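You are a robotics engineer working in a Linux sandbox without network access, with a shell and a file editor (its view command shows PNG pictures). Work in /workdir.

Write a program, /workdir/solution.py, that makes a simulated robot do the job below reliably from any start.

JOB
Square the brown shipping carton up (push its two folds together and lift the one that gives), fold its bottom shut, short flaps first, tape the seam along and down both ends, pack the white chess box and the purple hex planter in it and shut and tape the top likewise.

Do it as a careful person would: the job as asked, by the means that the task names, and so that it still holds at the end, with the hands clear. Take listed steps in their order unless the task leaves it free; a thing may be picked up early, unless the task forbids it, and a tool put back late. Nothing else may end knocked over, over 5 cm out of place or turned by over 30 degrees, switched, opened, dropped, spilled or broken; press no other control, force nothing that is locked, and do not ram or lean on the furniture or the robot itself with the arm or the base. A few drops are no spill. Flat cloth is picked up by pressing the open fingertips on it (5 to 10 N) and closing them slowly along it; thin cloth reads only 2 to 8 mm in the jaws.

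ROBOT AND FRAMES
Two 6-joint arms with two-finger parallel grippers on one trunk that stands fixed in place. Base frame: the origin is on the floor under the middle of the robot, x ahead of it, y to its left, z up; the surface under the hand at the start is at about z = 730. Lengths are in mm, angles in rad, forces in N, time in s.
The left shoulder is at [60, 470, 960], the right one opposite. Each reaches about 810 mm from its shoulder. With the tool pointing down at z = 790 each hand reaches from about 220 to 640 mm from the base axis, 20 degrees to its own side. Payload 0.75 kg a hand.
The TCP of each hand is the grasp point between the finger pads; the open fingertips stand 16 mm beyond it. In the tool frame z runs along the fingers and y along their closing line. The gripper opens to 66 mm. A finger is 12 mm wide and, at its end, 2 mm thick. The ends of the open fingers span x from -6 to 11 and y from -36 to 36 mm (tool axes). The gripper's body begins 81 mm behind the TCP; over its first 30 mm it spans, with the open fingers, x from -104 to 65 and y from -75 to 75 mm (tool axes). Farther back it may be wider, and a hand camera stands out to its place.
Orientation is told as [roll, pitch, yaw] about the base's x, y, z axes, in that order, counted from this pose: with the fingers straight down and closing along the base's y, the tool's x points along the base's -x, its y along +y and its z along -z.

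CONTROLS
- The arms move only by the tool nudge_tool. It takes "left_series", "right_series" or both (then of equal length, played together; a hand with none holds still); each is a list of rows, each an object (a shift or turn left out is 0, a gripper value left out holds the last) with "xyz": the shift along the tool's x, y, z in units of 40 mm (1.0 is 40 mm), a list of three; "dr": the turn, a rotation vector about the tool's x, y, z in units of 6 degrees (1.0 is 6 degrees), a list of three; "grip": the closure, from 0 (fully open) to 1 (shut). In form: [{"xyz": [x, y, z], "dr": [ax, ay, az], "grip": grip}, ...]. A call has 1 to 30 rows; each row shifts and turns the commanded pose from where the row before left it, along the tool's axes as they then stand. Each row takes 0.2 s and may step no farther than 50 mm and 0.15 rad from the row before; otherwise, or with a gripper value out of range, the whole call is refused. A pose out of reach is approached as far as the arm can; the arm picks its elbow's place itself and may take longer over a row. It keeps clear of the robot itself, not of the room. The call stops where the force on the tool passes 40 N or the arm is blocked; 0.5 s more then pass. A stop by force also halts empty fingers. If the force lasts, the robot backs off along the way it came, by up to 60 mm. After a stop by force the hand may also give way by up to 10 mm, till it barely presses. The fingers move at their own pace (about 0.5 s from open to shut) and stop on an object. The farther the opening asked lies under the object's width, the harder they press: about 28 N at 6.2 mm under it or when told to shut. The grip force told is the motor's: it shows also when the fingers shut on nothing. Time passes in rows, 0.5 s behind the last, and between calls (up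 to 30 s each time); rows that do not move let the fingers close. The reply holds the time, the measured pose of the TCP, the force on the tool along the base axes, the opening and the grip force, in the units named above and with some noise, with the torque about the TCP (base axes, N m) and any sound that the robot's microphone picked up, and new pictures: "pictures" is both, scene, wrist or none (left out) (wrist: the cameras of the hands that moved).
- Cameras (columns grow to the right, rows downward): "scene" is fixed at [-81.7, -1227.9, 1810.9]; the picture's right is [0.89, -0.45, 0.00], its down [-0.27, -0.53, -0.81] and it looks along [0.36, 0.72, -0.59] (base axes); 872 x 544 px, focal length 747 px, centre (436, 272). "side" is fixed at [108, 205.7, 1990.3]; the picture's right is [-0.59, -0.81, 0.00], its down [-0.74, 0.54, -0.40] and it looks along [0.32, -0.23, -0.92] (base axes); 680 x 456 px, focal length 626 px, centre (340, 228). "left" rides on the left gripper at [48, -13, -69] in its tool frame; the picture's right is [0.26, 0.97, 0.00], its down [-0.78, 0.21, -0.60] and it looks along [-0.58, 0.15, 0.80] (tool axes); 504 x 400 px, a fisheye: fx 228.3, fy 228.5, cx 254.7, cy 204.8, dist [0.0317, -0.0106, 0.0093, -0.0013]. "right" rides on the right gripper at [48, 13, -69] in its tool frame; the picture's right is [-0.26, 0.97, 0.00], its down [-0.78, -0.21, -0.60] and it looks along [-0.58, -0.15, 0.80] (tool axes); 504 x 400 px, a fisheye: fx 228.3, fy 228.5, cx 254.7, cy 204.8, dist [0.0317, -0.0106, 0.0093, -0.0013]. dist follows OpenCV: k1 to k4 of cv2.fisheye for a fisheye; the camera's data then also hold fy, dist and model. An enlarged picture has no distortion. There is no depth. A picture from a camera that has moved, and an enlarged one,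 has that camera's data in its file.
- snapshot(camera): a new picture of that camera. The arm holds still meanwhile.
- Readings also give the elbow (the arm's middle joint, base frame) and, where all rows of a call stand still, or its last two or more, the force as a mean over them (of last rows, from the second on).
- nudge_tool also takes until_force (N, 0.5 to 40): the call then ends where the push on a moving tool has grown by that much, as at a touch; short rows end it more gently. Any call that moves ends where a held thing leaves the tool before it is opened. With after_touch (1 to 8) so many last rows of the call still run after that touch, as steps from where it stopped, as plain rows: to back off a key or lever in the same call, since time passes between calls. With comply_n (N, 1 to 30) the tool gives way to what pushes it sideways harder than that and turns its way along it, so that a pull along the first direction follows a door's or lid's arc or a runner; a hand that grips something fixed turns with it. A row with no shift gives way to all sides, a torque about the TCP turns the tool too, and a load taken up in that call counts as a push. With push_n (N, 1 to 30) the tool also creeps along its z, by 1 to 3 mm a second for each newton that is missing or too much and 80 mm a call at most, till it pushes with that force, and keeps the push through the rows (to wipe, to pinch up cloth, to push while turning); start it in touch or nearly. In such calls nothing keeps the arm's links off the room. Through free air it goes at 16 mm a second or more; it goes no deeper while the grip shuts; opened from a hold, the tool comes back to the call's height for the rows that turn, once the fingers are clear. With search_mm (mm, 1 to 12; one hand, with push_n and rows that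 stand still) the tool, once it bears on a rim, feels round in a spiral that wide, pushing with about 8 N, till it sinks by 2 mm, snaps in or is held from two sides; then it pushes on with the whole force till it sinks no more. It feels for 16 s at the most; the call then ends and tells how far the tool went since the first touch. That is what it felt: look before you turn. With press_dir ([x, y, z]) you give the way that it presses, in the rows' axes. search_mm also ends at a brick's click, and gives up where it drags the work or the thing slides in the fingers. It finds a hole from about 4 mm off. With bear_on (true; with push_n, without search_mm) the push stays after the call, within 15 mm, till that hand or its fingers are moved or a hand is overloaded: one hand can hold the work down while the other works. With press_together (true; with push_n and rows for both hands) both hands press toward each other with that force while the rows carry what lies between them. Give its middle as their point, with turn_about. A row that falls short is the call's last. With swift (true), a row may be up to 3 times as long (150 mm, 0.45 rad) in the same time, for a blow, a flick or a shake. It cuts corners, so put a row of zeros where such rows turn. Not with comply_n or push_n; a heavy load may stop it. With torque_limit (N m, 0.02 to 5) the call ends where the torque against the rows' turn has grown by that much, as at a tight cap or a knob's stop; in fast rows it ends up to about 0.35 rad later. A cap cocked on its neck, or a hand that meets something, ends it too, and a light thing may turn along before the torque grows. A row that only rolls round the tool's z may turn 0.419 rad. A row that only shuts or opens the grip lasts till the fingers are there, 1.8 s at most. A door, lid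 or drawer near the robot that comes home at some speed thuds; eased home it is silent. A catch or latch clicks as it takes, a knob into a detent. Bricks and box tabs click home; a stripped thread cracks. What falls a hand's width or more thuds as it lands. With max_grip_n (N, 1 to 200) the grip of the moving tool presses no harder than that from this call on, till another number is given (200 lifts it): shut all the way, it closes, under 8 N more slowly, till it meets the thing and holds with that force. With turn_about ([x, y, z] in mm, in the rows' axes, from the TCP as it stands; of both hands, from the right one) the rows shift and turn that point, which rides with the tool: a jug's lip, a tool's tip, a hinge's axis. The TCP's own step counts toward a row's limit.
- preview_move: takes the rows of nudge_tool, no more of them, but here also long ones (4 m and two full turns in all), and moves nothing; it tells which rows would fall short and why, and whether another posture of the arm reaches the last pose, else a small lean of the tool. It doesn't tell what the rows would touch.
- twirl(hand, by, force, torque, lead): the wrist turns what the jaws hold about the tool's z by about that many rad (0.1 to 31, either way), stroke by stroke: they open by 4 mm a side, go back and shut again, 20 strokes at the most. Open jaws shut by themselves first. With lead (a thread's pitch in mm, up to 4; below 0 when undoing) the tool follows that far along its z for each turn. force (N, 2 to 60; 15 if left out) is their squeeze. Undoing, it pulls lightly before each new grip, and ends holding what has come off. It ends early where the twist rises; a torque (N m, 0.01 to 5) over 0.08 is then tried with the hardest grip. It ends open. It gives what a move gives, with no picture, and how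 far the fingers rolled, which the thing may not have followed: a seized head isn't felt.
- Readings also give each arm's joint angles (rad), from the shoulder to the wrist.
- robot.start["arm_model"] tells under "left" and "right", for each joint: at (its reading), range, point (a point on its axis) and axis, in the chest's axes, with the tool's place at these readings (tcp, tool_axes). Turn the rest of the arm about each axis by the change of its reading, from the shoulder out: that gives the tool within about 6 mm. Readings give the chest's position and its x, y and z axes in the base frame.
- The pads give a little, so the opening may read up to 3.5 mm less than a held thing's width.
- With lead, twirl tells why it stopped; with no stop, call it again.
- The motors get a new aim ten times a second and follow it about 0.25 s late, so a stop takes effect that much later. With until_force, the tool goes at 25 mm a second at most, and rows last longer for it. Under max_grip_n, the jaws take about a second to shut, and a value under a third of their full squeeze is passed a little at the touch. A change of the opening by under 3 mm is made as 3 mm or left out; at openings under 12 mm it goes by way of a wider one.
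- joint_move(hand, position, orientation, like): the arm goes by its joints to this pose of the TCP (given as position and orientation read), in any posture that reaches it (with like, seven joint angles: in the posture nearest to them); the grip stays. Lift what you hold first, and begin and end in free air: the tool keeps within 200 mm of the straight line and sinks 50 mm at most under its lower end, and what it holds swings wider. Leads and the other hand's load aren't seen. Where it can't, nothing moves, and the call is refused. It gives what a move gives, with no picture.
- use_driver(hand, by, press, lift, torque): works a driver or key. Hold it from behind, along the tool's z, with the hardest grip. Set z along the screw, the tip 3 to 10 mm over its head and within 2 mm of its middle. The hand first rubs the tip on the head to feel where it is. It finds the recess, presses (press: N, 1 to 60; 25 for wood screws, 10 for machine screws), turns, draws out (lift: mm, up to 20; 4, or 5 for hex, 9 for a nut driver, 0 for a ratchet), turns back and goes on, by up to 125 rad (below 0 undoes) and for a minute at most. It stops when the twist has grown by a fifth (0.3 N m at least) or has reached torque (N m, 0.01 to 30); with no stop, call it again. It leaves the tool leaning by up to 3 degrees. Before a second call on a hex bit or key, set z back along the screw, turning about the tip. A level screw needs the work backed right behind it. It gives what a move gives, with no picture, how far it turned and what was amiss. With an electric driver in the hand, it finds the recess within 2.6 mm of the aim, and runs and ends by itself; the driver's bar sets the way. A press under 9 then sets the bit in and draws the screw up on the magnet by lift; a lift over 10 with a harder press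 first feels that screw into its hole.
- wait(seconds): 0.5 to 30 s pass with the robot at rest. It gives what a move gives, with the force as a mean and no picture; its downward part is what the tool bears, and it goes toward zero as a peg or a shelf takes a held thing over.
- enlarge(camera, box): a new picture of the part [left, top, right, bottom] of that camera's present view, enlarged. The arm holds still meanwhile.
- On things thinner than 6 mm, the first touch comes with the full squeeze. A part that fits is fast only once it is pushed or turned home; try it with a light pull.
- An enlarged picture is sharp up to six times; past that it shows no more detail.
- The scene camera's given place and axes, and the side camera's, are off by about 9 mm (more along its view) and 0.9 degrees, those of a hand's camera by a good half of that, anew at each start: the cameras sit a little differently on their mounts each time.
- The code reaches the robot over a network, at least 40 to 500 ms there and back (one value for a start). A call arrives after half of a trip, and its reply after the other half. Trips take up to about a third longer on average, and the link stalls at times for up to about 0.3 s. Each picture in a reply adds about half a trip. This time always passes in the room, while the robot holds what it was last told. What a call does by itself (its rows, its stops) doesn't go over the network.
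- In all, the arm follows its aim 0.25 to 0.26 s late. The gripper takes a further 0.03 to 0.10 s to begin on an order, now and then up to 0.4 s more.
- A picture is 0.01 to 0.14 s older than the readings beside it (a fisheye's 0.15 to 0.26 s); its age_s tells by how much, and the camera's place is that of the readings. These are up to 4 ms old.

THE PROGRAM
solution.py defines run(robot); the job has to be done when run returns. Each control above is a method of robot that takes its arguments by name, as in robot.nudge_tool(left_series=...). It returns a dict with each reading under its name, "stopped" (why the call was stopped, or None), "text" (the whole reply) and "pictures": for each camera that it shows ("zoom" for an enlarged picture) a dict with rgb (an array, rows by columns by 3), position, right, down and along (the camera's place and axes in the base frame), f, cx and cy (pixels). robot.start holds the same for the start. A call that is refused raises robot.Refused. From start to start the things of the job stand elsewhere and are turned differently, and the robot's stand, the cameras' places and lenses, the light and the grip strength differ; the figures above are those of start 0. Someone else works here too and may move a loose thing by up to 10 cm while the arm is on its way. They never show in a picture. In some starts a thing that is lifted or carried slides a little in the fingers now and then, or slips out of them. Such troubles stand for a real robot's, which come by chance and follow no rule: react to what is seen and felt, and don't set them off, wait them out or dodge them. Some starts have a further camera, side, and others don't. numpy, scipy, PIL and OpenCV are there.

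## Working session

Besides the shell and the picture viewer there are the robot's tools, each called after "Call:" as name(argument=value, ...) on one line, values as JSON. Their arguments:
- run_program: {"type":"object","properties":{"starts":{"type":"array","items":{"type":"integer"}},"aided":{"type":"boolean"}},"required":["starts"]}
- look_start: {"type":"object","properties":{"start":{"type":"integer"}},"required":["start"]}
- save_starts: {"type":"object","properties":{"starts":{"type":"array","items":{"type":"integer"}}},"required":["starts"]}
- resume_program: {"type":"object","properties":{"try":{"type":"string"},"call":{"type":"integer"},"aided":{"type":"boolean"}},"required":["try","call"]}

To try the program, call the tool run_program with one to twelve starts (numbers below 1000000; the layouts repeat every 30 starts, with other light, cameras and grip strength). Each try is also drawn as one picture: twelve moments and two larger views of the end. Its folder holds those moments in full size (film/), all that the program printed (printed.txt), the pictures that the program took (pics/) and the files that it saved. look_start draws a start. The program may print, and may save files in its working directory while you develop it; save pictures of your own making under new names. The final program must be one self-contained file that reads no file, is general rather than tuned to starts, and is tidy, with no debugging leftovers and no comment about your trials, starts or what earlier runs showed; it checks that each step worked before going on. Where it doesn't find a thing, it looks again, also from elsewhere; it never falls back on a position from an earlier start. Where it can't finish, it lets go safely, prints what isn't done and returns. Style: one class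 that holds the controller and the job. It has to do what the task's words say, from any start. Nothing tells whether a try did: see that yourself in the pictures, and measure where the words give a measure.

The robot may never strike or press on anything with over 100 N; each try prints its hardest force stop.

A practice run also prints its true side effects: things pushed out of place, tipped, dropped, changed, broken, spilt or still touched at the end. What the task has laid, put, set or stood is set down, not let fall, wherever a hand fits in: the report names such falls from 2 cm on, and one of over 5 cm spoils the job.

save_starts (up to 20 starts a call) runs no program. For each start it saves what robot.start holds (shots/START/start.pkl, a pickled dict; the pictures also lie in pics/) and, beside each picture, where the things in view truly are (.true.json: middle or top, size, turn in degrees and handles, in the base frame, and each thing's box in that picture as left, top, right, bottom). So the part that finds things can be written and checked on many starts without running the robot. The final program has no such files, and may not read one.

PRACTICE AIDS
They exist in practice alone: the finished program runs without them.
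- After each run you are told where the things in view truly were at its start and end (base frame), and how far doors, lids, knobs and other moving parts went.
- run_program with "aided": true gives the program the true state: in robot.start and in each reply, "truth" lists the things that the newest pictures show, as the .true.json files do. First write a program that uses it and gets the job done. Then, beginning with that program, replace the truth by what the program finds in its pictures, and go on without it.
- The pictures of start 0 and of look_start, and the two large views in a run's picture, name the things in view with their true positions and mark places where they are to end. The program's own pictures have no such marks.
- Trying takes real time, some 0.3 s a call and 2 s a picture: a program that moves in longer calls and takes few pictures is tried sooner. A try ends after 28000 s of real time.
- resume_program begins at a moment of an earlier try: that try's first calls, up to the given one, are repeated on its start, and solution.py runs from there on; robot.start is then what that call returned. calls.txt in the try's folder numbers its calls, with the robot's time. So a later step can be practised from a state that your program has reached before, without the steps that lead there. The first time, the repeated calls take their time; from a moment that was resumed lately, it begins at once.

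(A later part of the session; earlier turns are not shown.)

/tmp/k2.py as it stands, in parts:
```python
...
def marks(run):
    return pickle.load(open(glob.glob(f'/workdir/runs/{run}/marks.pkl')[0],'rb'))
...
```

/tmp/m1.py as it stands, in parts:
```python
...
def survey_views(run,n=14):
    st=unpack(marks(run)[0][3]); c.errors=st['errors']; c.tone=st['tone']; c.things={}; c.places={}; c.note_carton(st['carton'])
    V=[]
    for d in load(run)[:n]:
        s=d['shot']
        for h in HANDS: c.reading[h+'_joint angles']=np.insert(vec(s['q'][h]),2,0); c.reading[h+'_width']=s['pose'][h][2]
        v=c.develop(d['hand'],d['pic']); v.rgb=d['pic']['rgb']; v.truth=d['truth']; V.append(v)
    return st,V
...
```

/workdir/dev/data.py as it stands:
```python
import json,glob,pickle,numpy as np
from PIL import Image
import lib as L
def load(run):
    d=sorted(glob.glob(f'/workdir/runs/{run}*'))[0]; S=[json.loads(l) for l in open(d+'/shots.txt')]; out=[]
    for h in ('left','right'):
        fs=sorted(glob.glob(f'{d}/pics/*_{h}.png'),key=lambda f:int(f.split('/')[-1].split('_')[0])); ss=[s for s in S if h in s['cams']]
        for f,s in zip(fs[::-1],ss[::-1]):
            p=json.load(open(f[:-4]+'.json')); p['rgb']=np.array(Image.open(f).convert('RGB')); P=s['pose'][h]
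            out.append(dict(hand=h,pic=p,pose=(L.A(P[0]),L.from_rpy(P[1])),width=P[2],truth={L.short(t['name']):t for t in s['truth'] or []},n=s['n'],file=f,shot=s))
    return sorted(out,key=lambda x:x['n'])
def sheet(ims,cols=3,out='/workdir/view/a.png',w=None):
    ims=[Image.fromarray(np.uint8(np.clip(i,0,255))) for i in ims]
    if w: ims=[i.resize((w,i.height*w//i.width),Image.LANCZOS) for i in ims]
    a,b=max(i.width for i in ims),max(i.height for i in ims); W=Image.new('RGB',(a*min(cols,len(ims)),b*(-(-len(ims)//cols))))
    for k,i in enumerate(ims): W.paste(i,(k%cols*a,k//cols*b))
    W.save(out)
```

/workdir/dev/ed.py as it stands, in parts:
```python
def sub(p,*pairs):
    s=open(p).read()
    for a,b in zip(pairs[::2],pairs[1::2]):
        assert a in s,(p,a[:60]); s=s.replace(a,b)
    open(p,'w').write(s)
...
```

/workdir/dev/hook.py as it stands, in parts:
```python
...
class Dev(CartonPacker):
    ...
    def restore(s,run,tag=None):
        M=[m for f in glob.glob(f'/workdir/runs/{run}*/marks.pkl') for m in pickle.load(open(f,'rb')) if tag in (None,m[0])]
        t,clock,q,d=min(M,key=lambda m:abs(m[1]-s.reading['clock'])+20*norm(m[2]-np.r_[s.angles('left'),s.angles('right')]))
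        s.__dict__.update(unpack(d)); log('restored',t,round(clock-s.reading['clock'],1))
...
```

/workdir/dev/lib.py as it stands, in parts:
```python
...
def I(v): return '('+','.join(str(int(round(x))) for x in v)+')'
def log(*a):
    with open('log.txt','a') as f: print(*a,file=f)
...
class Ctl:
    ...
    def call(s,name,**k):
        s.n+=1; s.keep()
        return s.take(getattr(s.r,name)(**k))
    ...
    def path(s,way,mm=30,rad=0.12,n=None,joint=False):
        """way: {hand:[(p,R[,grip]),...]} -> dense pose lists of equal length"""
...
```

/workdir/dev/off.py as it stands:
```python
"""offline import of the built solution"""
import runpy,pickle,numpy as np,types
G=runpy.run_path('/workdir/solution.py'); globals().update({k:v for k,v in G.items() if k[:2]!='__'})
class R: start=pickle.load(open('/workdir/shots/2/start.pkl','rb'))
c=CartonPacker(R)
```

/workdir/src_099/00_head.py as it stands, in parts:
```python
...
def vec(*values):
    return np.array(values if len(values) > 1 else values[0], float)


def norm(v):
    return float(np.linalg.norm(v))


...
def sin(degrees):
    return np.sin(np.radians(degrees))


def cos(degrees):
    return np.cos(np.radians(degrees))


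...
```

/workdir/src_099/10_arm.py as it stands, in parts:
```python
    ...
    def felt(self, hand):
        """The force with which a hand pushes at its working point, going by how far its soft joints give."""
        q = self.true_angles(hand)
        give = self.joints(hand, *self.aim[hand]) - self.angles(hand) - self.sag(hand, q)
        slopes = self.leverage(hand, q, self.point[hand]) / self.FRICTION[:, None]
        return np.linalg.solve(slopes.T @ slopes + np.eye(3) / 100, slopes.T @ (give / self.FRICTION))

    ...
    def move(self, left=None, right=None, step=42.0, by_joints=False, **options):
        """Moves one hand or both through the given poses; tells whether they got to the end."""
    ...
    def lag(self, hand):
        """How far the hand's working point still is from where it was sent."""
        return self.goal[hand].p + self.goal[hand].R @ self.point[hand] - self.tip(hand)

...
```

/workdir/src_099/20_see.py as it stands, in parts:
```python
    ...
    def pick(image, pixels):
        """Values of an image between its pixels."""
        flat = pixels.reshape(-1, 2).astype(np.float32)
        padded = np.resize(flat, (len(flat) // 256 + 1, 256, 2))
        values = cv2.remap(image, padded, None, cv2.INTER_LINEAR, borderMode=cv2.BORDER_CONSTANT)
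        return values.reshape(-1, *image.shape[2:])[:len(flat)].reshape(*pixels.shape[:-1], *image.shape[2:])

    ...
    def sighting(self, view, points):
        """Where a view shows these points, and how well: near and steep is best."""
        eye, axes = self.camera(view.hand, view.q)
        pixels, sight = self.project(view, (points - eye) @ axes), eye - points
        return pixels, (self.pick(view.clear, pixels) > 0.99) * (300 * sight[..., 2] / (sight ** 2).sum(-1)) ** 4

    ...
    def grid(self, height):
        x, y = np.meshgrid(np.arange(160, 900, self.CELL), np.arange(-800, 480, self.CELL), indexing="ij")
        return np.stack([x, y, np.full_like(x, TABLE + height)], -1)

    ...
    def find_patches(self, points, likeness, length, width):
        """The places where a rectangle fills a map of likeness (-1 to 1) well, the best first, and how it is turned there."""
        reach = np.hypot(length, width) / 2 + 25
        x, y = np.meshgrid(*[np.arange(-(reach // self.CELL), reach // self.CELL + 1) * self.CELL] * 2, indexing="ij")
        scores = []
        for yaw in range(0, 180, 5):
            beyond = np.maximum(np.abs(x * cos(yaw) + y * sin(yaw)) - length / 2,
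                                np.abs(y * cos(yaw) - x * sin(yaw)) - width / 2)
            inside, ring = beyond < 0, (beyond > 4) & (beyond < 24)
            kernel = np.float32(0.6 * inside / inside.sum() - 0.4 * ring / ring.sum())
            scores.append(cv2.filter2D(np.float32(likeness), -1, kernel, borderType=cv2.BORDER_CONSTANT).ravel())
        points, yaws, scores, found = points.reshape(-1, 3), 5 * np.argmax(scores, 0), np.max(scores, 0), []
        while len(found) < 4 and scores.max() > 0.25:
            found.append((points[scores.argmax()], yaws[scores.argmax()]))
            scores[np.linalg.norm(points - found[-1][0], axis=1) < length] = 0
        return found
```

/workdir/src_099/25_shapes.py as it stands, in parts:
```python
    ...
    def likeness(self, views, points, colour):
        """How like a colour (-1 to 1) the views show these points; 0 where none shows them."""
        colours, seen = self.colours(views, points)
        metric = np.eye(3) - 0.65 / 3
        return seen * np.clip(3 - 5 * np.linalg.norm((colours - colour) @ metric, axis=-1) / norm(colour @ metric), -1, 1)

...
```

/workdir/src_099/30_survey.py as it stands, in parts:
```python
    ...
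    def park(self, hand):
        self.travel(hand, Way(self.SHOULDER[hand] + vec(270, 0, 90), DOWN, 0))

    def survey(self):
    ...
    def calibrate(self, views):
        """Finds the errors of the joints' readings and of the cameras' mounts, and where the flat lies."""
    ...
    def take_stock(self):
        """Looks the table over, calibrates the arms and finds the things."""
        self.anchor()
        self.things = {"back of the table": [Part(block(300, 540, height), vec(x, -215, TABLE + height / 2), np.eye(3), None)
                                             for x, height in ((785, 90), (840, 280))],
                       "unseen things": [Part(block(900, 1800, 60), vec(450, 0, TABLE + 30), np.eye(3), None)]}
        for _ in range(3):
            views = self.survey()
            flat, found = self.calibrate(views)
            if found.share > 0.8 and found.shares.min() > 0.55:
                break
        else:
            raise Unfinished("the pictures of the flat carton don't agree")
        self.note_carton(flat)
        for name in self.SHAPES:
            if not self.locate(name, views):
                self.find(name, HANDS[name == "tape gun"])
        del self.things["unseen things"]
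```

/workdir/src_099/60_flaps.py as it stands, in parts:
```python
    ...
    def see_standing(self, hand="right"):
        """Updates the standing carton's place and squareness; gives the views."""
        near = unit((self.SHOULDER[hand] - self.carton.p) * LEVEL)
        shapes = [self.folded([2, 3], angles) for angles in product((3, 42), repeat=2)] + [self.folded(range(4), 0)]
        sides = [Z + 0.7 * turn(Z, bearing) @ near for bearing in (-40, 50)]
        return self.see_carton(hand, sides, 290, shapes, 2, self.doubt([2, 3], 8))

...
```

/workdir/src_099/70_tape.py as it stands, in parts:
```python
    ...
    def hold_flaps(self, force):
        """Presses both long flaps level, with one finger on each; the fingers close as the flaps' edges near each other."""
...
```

View /workdir/view/a.png

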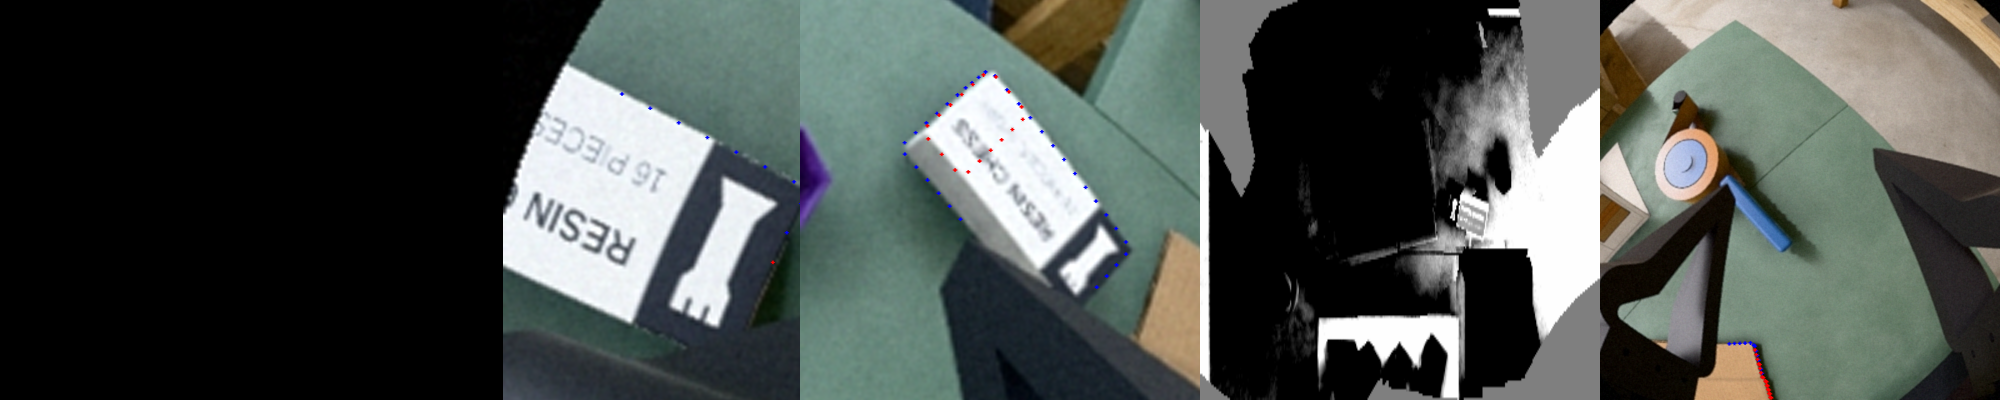

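```bash
cd /workdir && cat > /tmp/m2.py <<'E'
exec(open('/tmp/m1.py').read().split("if __name__")[0])
import os,re
seen={}
for d in sorted(glob.glob('/workdir/runs/*_start*')):
    r=os.path.basename(d)
    if int(r[:3])>=60 and os.path.exists(d+'/marks.pkl') and os.path.exists(d+'/shots.txt'):
        try:
            if marks(r)[0][0]=='step0' and 'restored' not in open(d+'/log.txt').read()[:200]: seen[int(r.split('start')[1])]=r
        except Exception: pass
def colours_k(k):
    def colours(views,points):
        total,weights,plain=0,1e-9,0
        for view in views:
            pixels,weight=c.sighting(view,points); col=c.pick(view.colour,pixels)-c.tone[view.hand]; plain=plain+weight
            weight=weight*np.exp(-k*col.mean(-1).clip(0,.6))
            total=total+col*weight[...,None]; weights=weights+weight
        return total/weights[...,None],plain>.01
    return colours
def score(name,V,P,k):
    c.colours=colours_k(k); colour,middle,size=map(vec,c.MARKS[name]); pts=c.grid(middle[2]); Lk=c.likeness(V,pts,colour)
    reach=np.hypot(*size)/2+25; x,y=np.meshgrid(*[np.arange(-(reach//4),reach//4+1)*4]*2,indexing='ij'); S=[]
    for yaw in range(0,180,10):
        b=np.maximum(np.abs(x*cos(yaw)+y*sin(yaw))-size[0]/2,np.abs(y*cos(yaw)-x*sin(yaw))-size[1]/2); i,g=b<0,(b>4)&(b<24)
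        S.append(cv2.filter2D(np.float32(Lk),-1,np.float32(.6*i/i.sum()-.4*g/g.sum()),borderType=cv2.BORDER_CONSTANT))
    S=np.max(S,0); near=np.linalg.norm((pts-P.p-P.R@middle*(name!='chess box'))[...,:2],axis=-1)
    return f"{S[near<28].max():.2f}/{S[near>110].max():.2f}"
for s,r in sorted(seen.items()):
    try: st,V=survey_views(r)
    except Exception as e: print(r,'x'); continue
    P=st['places']
    print(s,' '.join(score('chess box',V,P['chess box'],k) for k in (0,4,7)),'|',score('planter',V,P['planter'],0),'|',score('tape gun',V,P['tape gun'],0),flush=True)
E
timeout 560 python /tmp/m2.py
```

```text
0 0.88/0.76 0.88/0.76 0.87/0.76 | 0.68/0.42 | 0.74/0.34
1 0.87/0.74 0.89/0.73 0.90/0.73 | 0.66/0.29 | 0.75/0.23
3 0.83/0.83 0.86/0.83 0.88/0.82 | 0.64/0.25 | 0.89/0.35
4 0.93/0.73 0.93/0.75 0.93/0.75 | 0.62/0.40 | 0.80/0.34
5 0.90/0.72 0.88/0.76 0.88/0.77 | 0.69/0.24 | 0.78/0.33
6 0.87/0.72 0.90/0.71 0.91/0.70 | 0.66/0.30 | 0.81/0.35
7 0.72/0.68 0.78/0.67 0.81/0.66 | 0.67/0.36 | 0.38/0.23
8 0.85/0.66 0.86/0.60 0.88/0.55 | 0.62/0.42 | 0.87/0.34
9 0.84/0.72 0.88/0.73 0.88/0.74 | 0.70/0.34 | 0.74/0.35
10 0.92/0.58 0.92/0.57 0.87/0.57 | 0.67/0.37 | 0.72/0.34
11 0.89/0.71 0.87/0.72 0.87/0.71 | 0.73/0.46 | 0.76/0.36
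12 0.90/0.77 0.91/0.76 0.91/0.76 | 0.67/0.41 | 0.80/0.34
13 0.91/0.76 0.91/0.77 0.91/0.76 | 0.60/0.36 | 0.77/0.36
14 0.88/0.75 0.88/0.76 0.88/0.76 | 0.72/0.34 | 0.85/0.33
15 0.90/0.72 0.91/0.72 0.91/0.72 | 0.77/0.31 | 0.59/0.22
16 0.89/0.76 0.91/0.73 0.91/0.70 | 0.70/0.43 | 0.78/0.34
17 0.87/0.76 0.87/0.75 0.88/0.74 | 0.74/0.39 | 0.85/0.33
18 0.92/0.75 0.93/0.76 0.93/0.75 | 0.69/0.32 | 0.80/0.23
19 0.89/0.73 0.91/0.72 0.91/0.71 | 0.64/0.35 | 0.72/0.22
20 0.95/0.74 0.95/0.73 0.95/0.74 | 0.56/0.40 | 0.59/0.22
22 0.93/0.74 0.93/0.75 0.93/0.74 | 0.60/0.31 | 0.78/0.23
23 0.81/0.66 0.79/0.62 0.78/0.52 | 0.61/0.44 | 0.70/0.24
24 0.87/0.74 0.89/0.67 0.90/0.66 | 0.75/0.35 | 0.79/0.28
25 0.89/0.77 0.87/0.76 0.86/0.76 | 0.64/0.30 | 0.75/0.27
26 0.91/0.74 0.91/0.76 0.92/0.76 | 0.72/0.30 | 0.79/0.32
27 0.90/0.72 0.90/0.69 0.90/0.67 | 0.71/0.40 | 0.88/0.35
28 0.86/0.75 0.83/0.77 0.82/0.76 | 0.70/0.31 | 0.82/0.30
29 0.88/0.74 0.89/0.57 0.90/0.56 | 0.39/0.36 | 0.73/0.23
30 0.84/0.74 0.88/0.75 0.88/0.74 | 0.55/0.44 | 0.78/0.33
31 0.88/0.76 0.93/0.74 0.95/0.74 | 0.71/0.37 | 0.74/0.23
32 0.87/0.73 0.88/0.72 0.89/0.71 | 0.72/0.36 | 0.87/0.22
33 0.81/0.73 0.86/0.74 0.88/0.75 | 0.68/0.31 | 0.83/0.30
34 0.89/0.73 0.89/0.69 0.90/0.67 | 0.66/0.40 | 0.86/0.32
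35 0.89/0.77 0.87/0.78 0.88/0.78 | 0.68/0.33 | 0.77/0.32
36 0.87/0.72 0.91/0.74 0.92/0.73 | 0.61/0.45 | 0.82/0.34
37 0.91/0.76 0.91/0.76 0.92/0.75 | 0.69/0.33 | 0.71/0.23
38 0.75/0.57 0.79/0.55 0.80/0.53 | 0.59/0.38 | 0.82/0.36
39 0.89/0.72 0.90/0.75 0.91/0.75 | 0.72/0.35 | 0.75/0.34
41 0.90/0.73 0.90/0.72 0.89/0.71 | 0.66/0.32 | 0.86/0.34
44 0.88/0.76 0.88/0.75 0.89/0.75 | 0.75/0.36 | 0.88/0.34
45 0.89/0.72 0.91/0.72 0.91/0.73 | 0.68/0.32 | 0.50/0.22
47 0.87/0.76 0.88/0.76 0.89/0.76 | 0.74/0.30 | 0.82/0.34
53 0.92/0.66 0.92/0.64 0.92/0.57 | 0.68/0.41 | 0.80/0.36
60 0.77/0.72 0.82/0.69 0.80/0.68 | 0.68/0.42 | 0.60/0.23
69 0.41/0.71 0.47/0.77 0.47/0.78 | 0.60/0.38 | 0.68/0.33
```

```bash
cd /workdir && cat > /tmp/m3.py <<'E'
exec(open('/tmp/m2.py').read().split("def colours_k")[0])
name='chess box'; colour,middle,size=map(vec,c.MARKS[name]); pts=c.grid(middle[2]); D={}
for s,r in sorted(seen.items()):
    st,V=survey_views(r); D[s]=(*c.colours(V,pts),st['places'][name])
pickle.dump({s:(a,b,P.p,P.R) for s,(a,b,P) in D.items()},open('/tmp/chess.pkl','wb'))
E
python /tmp/m3.py; cat > /tmp/m4.py <<'E'
exec(open('/workdir/dev/vis.py').read())
D=pickle.load(open('/tmp/chess.pkl','rb')); colour,middle,size=map(vec,c.MARKS['chess box']); pts=c.grid(34)
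reach=np.hypot(*size)/2+25; x,y=np.meshgrid(*[np.arange(-(reach//4),reach//4+1)*4]*2,indexing='ij'); K=[]
for yaw in range(0,180,10):
    b=np.maximum(np.abs(x*cos(yaw)+y*sin(yaw))-size[0]/2,np.abs(y*cos(yaw)-x*sin(yaw))-size[1]/2); i,g=b<0,(b>4)&(b<24); K.append(np.float32(.6*i/i.sum()-.4*g/g.sum()))
def test(tag,f):
    R=[]
    for s,(col,seen,p,_) in D.items():
        S=np.max([cv2.filter2D(np.float32(seen*f(col)),-1,k,borderType=cv2.BORDER_CONSTANT) for k in K],0); near=np.linalg.norm((pts-p)[...,:2],axis=-1)
        t=S[near<28].max(); rank=0; S=S*(near>80)
        while S.max()>t and rank<20:
            S[np.linalg.norm(pts-pts.reshape(-1,3)[S.argmax()],axis=-1)<88]=0; rank+=1
        R.append((round(float(t),2),rank,s))
    print(tag,sorted(R)[:4],[(s,r) for _,r,s in R if r])
def like(a,b,disc=.65):
    M=np.eye(3)-disc/3
    return lambda col:np.clip(a-b*np.linalg.norm((col-colour)@M,axis=-1)/norm(colour@M),-1,1)
col,seen,p,R=D[69]
for d in (0,45,60,80):
    print(d,[col[np.linalg.norm((pts-p-R@vec(-18,s*d,0))[...,:2],axis=-1)<12].mean(0) for s in (1,-1)])
test('now',like(3,5)); test('3,7',like(3,7)); test('2.5,6 .4',like(2.5,6,.4)); test('3,6 .8',like(3,6,.8))
test('red',lambda col:np.clip(np.minimum((col[...,0]-col[...,1]-.1)*14,like(3,5)(col)),-1,1))
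E
python /tmp/m4.py
```

```text
0 [array([0.97, 0.74, 0.87]), array([0.97, 0.74, 0.87])]
45 [array([0.36, 0.24, 0.23]), array([ 0.09, -0.01,  0.05])]
60 [array([ 0.18, -0.02, -0.12]), array([-0.09, -0.1 , -0.07])]
80 [array([ 0.04, -0.23, -0.48]), array([0.16, 0.14, 0.17])]
now [(0.41, 12, 69), (0.72, 0, 7), (0.75, 0, 38), (0.77, 0, 60)] [(3, 1), (69, 12)]
3,7 [(0.23, 19, 69), (0.82, 0, 23), (0.82, 0, 28), (0.83, 0, 11)] [(69, 19)]
2.5,6 .4 [(0.19, 20, 69), (0.73, 0, 23), (0.81, 0, 28), (0.82, 0, 11)] [(69, 20)]
3,6 .8 [(0.42, 8, 69), (0.72, 1, 47), (0.82, 0, 7), (0.85, 0, 28)] [(47, 1), (69, 8)]
red [(0.57, 5, 69), (0.81, 0, 7), (0.85, 0, 11), (0.85, 0, 33)] [(69, 5)]
```

```bash
cd /workdir && sed -i '/^col,seen,p,R=D/,$d' /tmp/m4.py && cat >> /tmp/m4.py <<'E'
f=like(3,5)
test('min',lambda col:f(np.minimum(col,colour)))
test('excess',lambda col:f(col-(col-colour).mean(-1,keepdims=True).clip(0)))
test('two',lambda col:np.maximum(f(col),f(col-.25)))
E
python /tmp/m4.py; tools/s 098 47 step7 200 | grep -E "^(held|touch|-?[0-9]+ rol|\[.*held)" | sed -n 1,12p | cut -c1-140
```

```text
min [(0.59, 4, 69), (0.72, 0, 7), (0.75, 0, 38), (0.77, 0, 60)] [(3, 1), (69, 4)]
excess [(0.59, 4, 69), (0.72, 0, 7), (0.75, 0, 38), (0.77, 0, 60)] [(3, 1), (69, 4)]
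two [(0.59, 4, 69), (0.72, 0, 7), (0.75, 0, 38), (0.77, 0, 60)] [(3, 1), (69, 4)]
[599 913.5] held w87 B[92 93 90 90] T[94 94 90 90] c(353,-144,782) |l p(309,-101,853) lag(3,-4,-1) w31 |r p(326,-472,1049) lag(4,2,1) w66
touch rol(-123,-1,-53) err(-1,-2,-1) lag(6,1,5) tr(-1,-3,-2) F1.5 g-56 c(0,2) T[96 94 90 89] t51 R0
-157 rol(-124,-3,-53) err(-1,2,0) lag(4,0,1) tr(-4,-3,-1) F4.0 g-55 c(0,2) T[96 94 90 89] t51 R1
-157 rol(-123,-7,-53) err(-1,5,2) lag(5,0,2) tr(-6,-3,0) F3.8 g-55 c(0,2) T[96 94 90 89] t51 R2
-142 rol(-123,-7,-39) err(-1,1,1) lag(3,3,1) tr(-8,-1,1) F3.5 g-54 c(0,2) T[96 94 90 89] t51 R3
-125 rol(-123,-4,-17) err(-1,3,2) lag(5,-1,-1) tr(-9,-2,0) F3.3 g-54 c(0,2) T[96 94 90 89] t51 R4
touch rol(-95,-5,13) err(-2,2,0) lag(-1,0,-4) tr(6,9,6) g11 c(1,2) T[96 94 90 90] t52 R0
-98 rol(-95,-2,12) err(-3,1,0) lag(0,-3,-3) tr(6,7,6) g10 c(1,2) T[101 94 91 90] t51 R1
-98 rol(-94,-3,12) err(-2,3,0) lag(-3,-2,-4) tr(4,6,6) g10 c(1,2) T[103 94 91 90] t51 R1
-84 rol(-82,-6,12) err(-2,3,0) lag(-2,1,-4) tr(3,6,6) g10 c(1,2) T[103 94 91 90] t51 R2
-67 rol(-64,-6,12) err(-2,2,0) lag(-2,2,-3) tr(2,7,6) g10 c(1,2) T[103 94 91 90] t51 R3
-50 rol(-48,-6,12) err(-1,1,-1) lag(-1,2,-3) tr(2,8,6) g10 c(1,2) T[103 94 91 90] t51 R4
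```

```bash
cd /workdir && python - <<'E'
import sys; sys.path.insert(0,'dev')
from ed import *
sub('src/25_shapes.py','''        colours, seen = self.colours(views, points)
        metric = np.eye(3) - 0.65 / 3
''','''        colours, seen = self.colours(views, points)
        colours, metric = np.minimum(colours, self.MARKS["chess box"][0]), np.eye(3) - 0.65 / 3  # nothing is whiter than that
''')
sub('src/20_see.py','len(found) < 4 and','len(found) < 8 and')
sub('src/30_survey.py','''        for _ in range(3):
            views = self.survey()
            flat, found = self.calibrate(views)
            if found.share > 0.8 and found.shares.min() > 0.55:
''','''        for excused in (0, 1, 2, 3):  # views that may disagree, as one does that shows only a corner of the flat
            views = self.survey()
            flat, found = self.calibrate(views)
            if found.share > 0.8 and np.sort(found.shares)[excused] > 0.55:
''')
E
tools/sum 098 47 45 | grep -o "^4.*" | grep -oE "^4.|<7@.*"; cat > tests/t.py <<'E'
def fine(s,tag):
    s.call('snapshot',camera='scene'); T=s.truth
    log(tag,[T[k+' top']['now'] for k in ('left','right','front','back')],'w',T['left wall']['now'] if 'left wall' in T else '', 'lag',I(s.lag('left')),'F',I(s.felt('left')))
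def test(c):
    c.restore('098_start%d'%START,'folded')
    c.park('right'); c.see_standing('left'); fine(c,'rest')
    see=c.see_standing; c.see_standing=lambda *a:[]
    c.hold_flaps(9); fine(c,9)
    for f in (11,13,15,17,20,17,13,11,9):
        c.move(left=c.goal['left']._replace(push=-Z*f),step=6); c.call('wait',seconds=1); fine(c,f)
E
sed -i 's/^    c.hold_flaps(9); fine/    with suppress(Unfinished): c.hold_flaps(9)\n    fine/' tests/t.py; tools/build tests/t.py; grep -n "def short" -A4 dev/lib.py
```

```text
45
<7@502> f0 f1 f3 f2 fo@556 heldT[93 93 90 90] gu@592 R3/4 R12/14 snap STOP1244(the arm was blocked; t) R3/4 tape0.9 <8@733> end1312
47
<7@519> STOP792(the force on the tool ) f0 f0 f1 f3 f2 fo@586 heldT[94 94 90 90] gu@624 R4/4 R12/13 snap R3/5 tape0.8 <8@765> end1144
2210 solution.py
40:def short(n): return n.replace('brown shipping carton ','').replace(' flap','')
41-Z=A(0,0,1); X=A(1,0,0); Y=A(0,1,0)
42-def I(v): return '('+','.join(str(int(round(x))) for x in v)+')'
43-def log(*a):
44-    with open('log.txt','a') as f: print(*a,file=f)
```

```bash
cd /workdir && ls && cat tests/t.py && diff -r src src_099 | head -120
```

```text
dev
final_100.py
pics
runs
shots
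solution.py
src
src_087
src_088
src_090
src_092
src_096
src_098
src_099
start0
tests
tools
view
def fine(s,tag):
    s.call('snapshot',camera='scene'); T=s.truth
    log(tag,[T[k+' top']['now'] for k in ('left','right','front','back')],'w',T['left wall']['now'] if 'left wall' in T else '', 'lag',I(s.lag('left')),'F',I(s.felt('left')))
def test(c):
    c.restore('098_start%d'%START,'folded')
    c.park('right'); c.see_standing('left'); fine(c,'rest')
    see=c.see_standing; c.see_standing=lambda *a:[]
    with suppress(Unfinished): c.hold_flaps(9)
    fine(c,9)
    for f in (11,13,15,17,20,17,13,11,9):
        c.move(left=c.goal['left']._replace(push=-Z*f),step=6); c.call('wait',seconds=1); fine(c,f)
diff -r src/20_see.py src_099/20_see.py
227c227
<         while len(found) < 8 and scores.max() > 0.25:
---
>         while len(found) < 4 and scores.max() > 0.25:
diff -r src/25_shapes.py src_099/25_shapes.py
64c64
<         colours, metric = np.minimum(colours, self.MARKS["chess box"][0]), np.eye(3) - 0.65 / 3  # nothing is whiter than that
---
>         metric = np.eye(3) - 0.65 / 3
diff -r src/30_survey.py src_099/30_survey.py
86c86
<         for excused in (0, 1, 2, 3):  # views that may disagree, as one does that shows only a corner of the flat
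---
>         for _ in range(3):
89c89
<             if found.share > 0.8 and np.sort(found.shares)[excused] > 0.55:
---
>             if found.share > 0.8 and found.shares.min() > 0.55:
```

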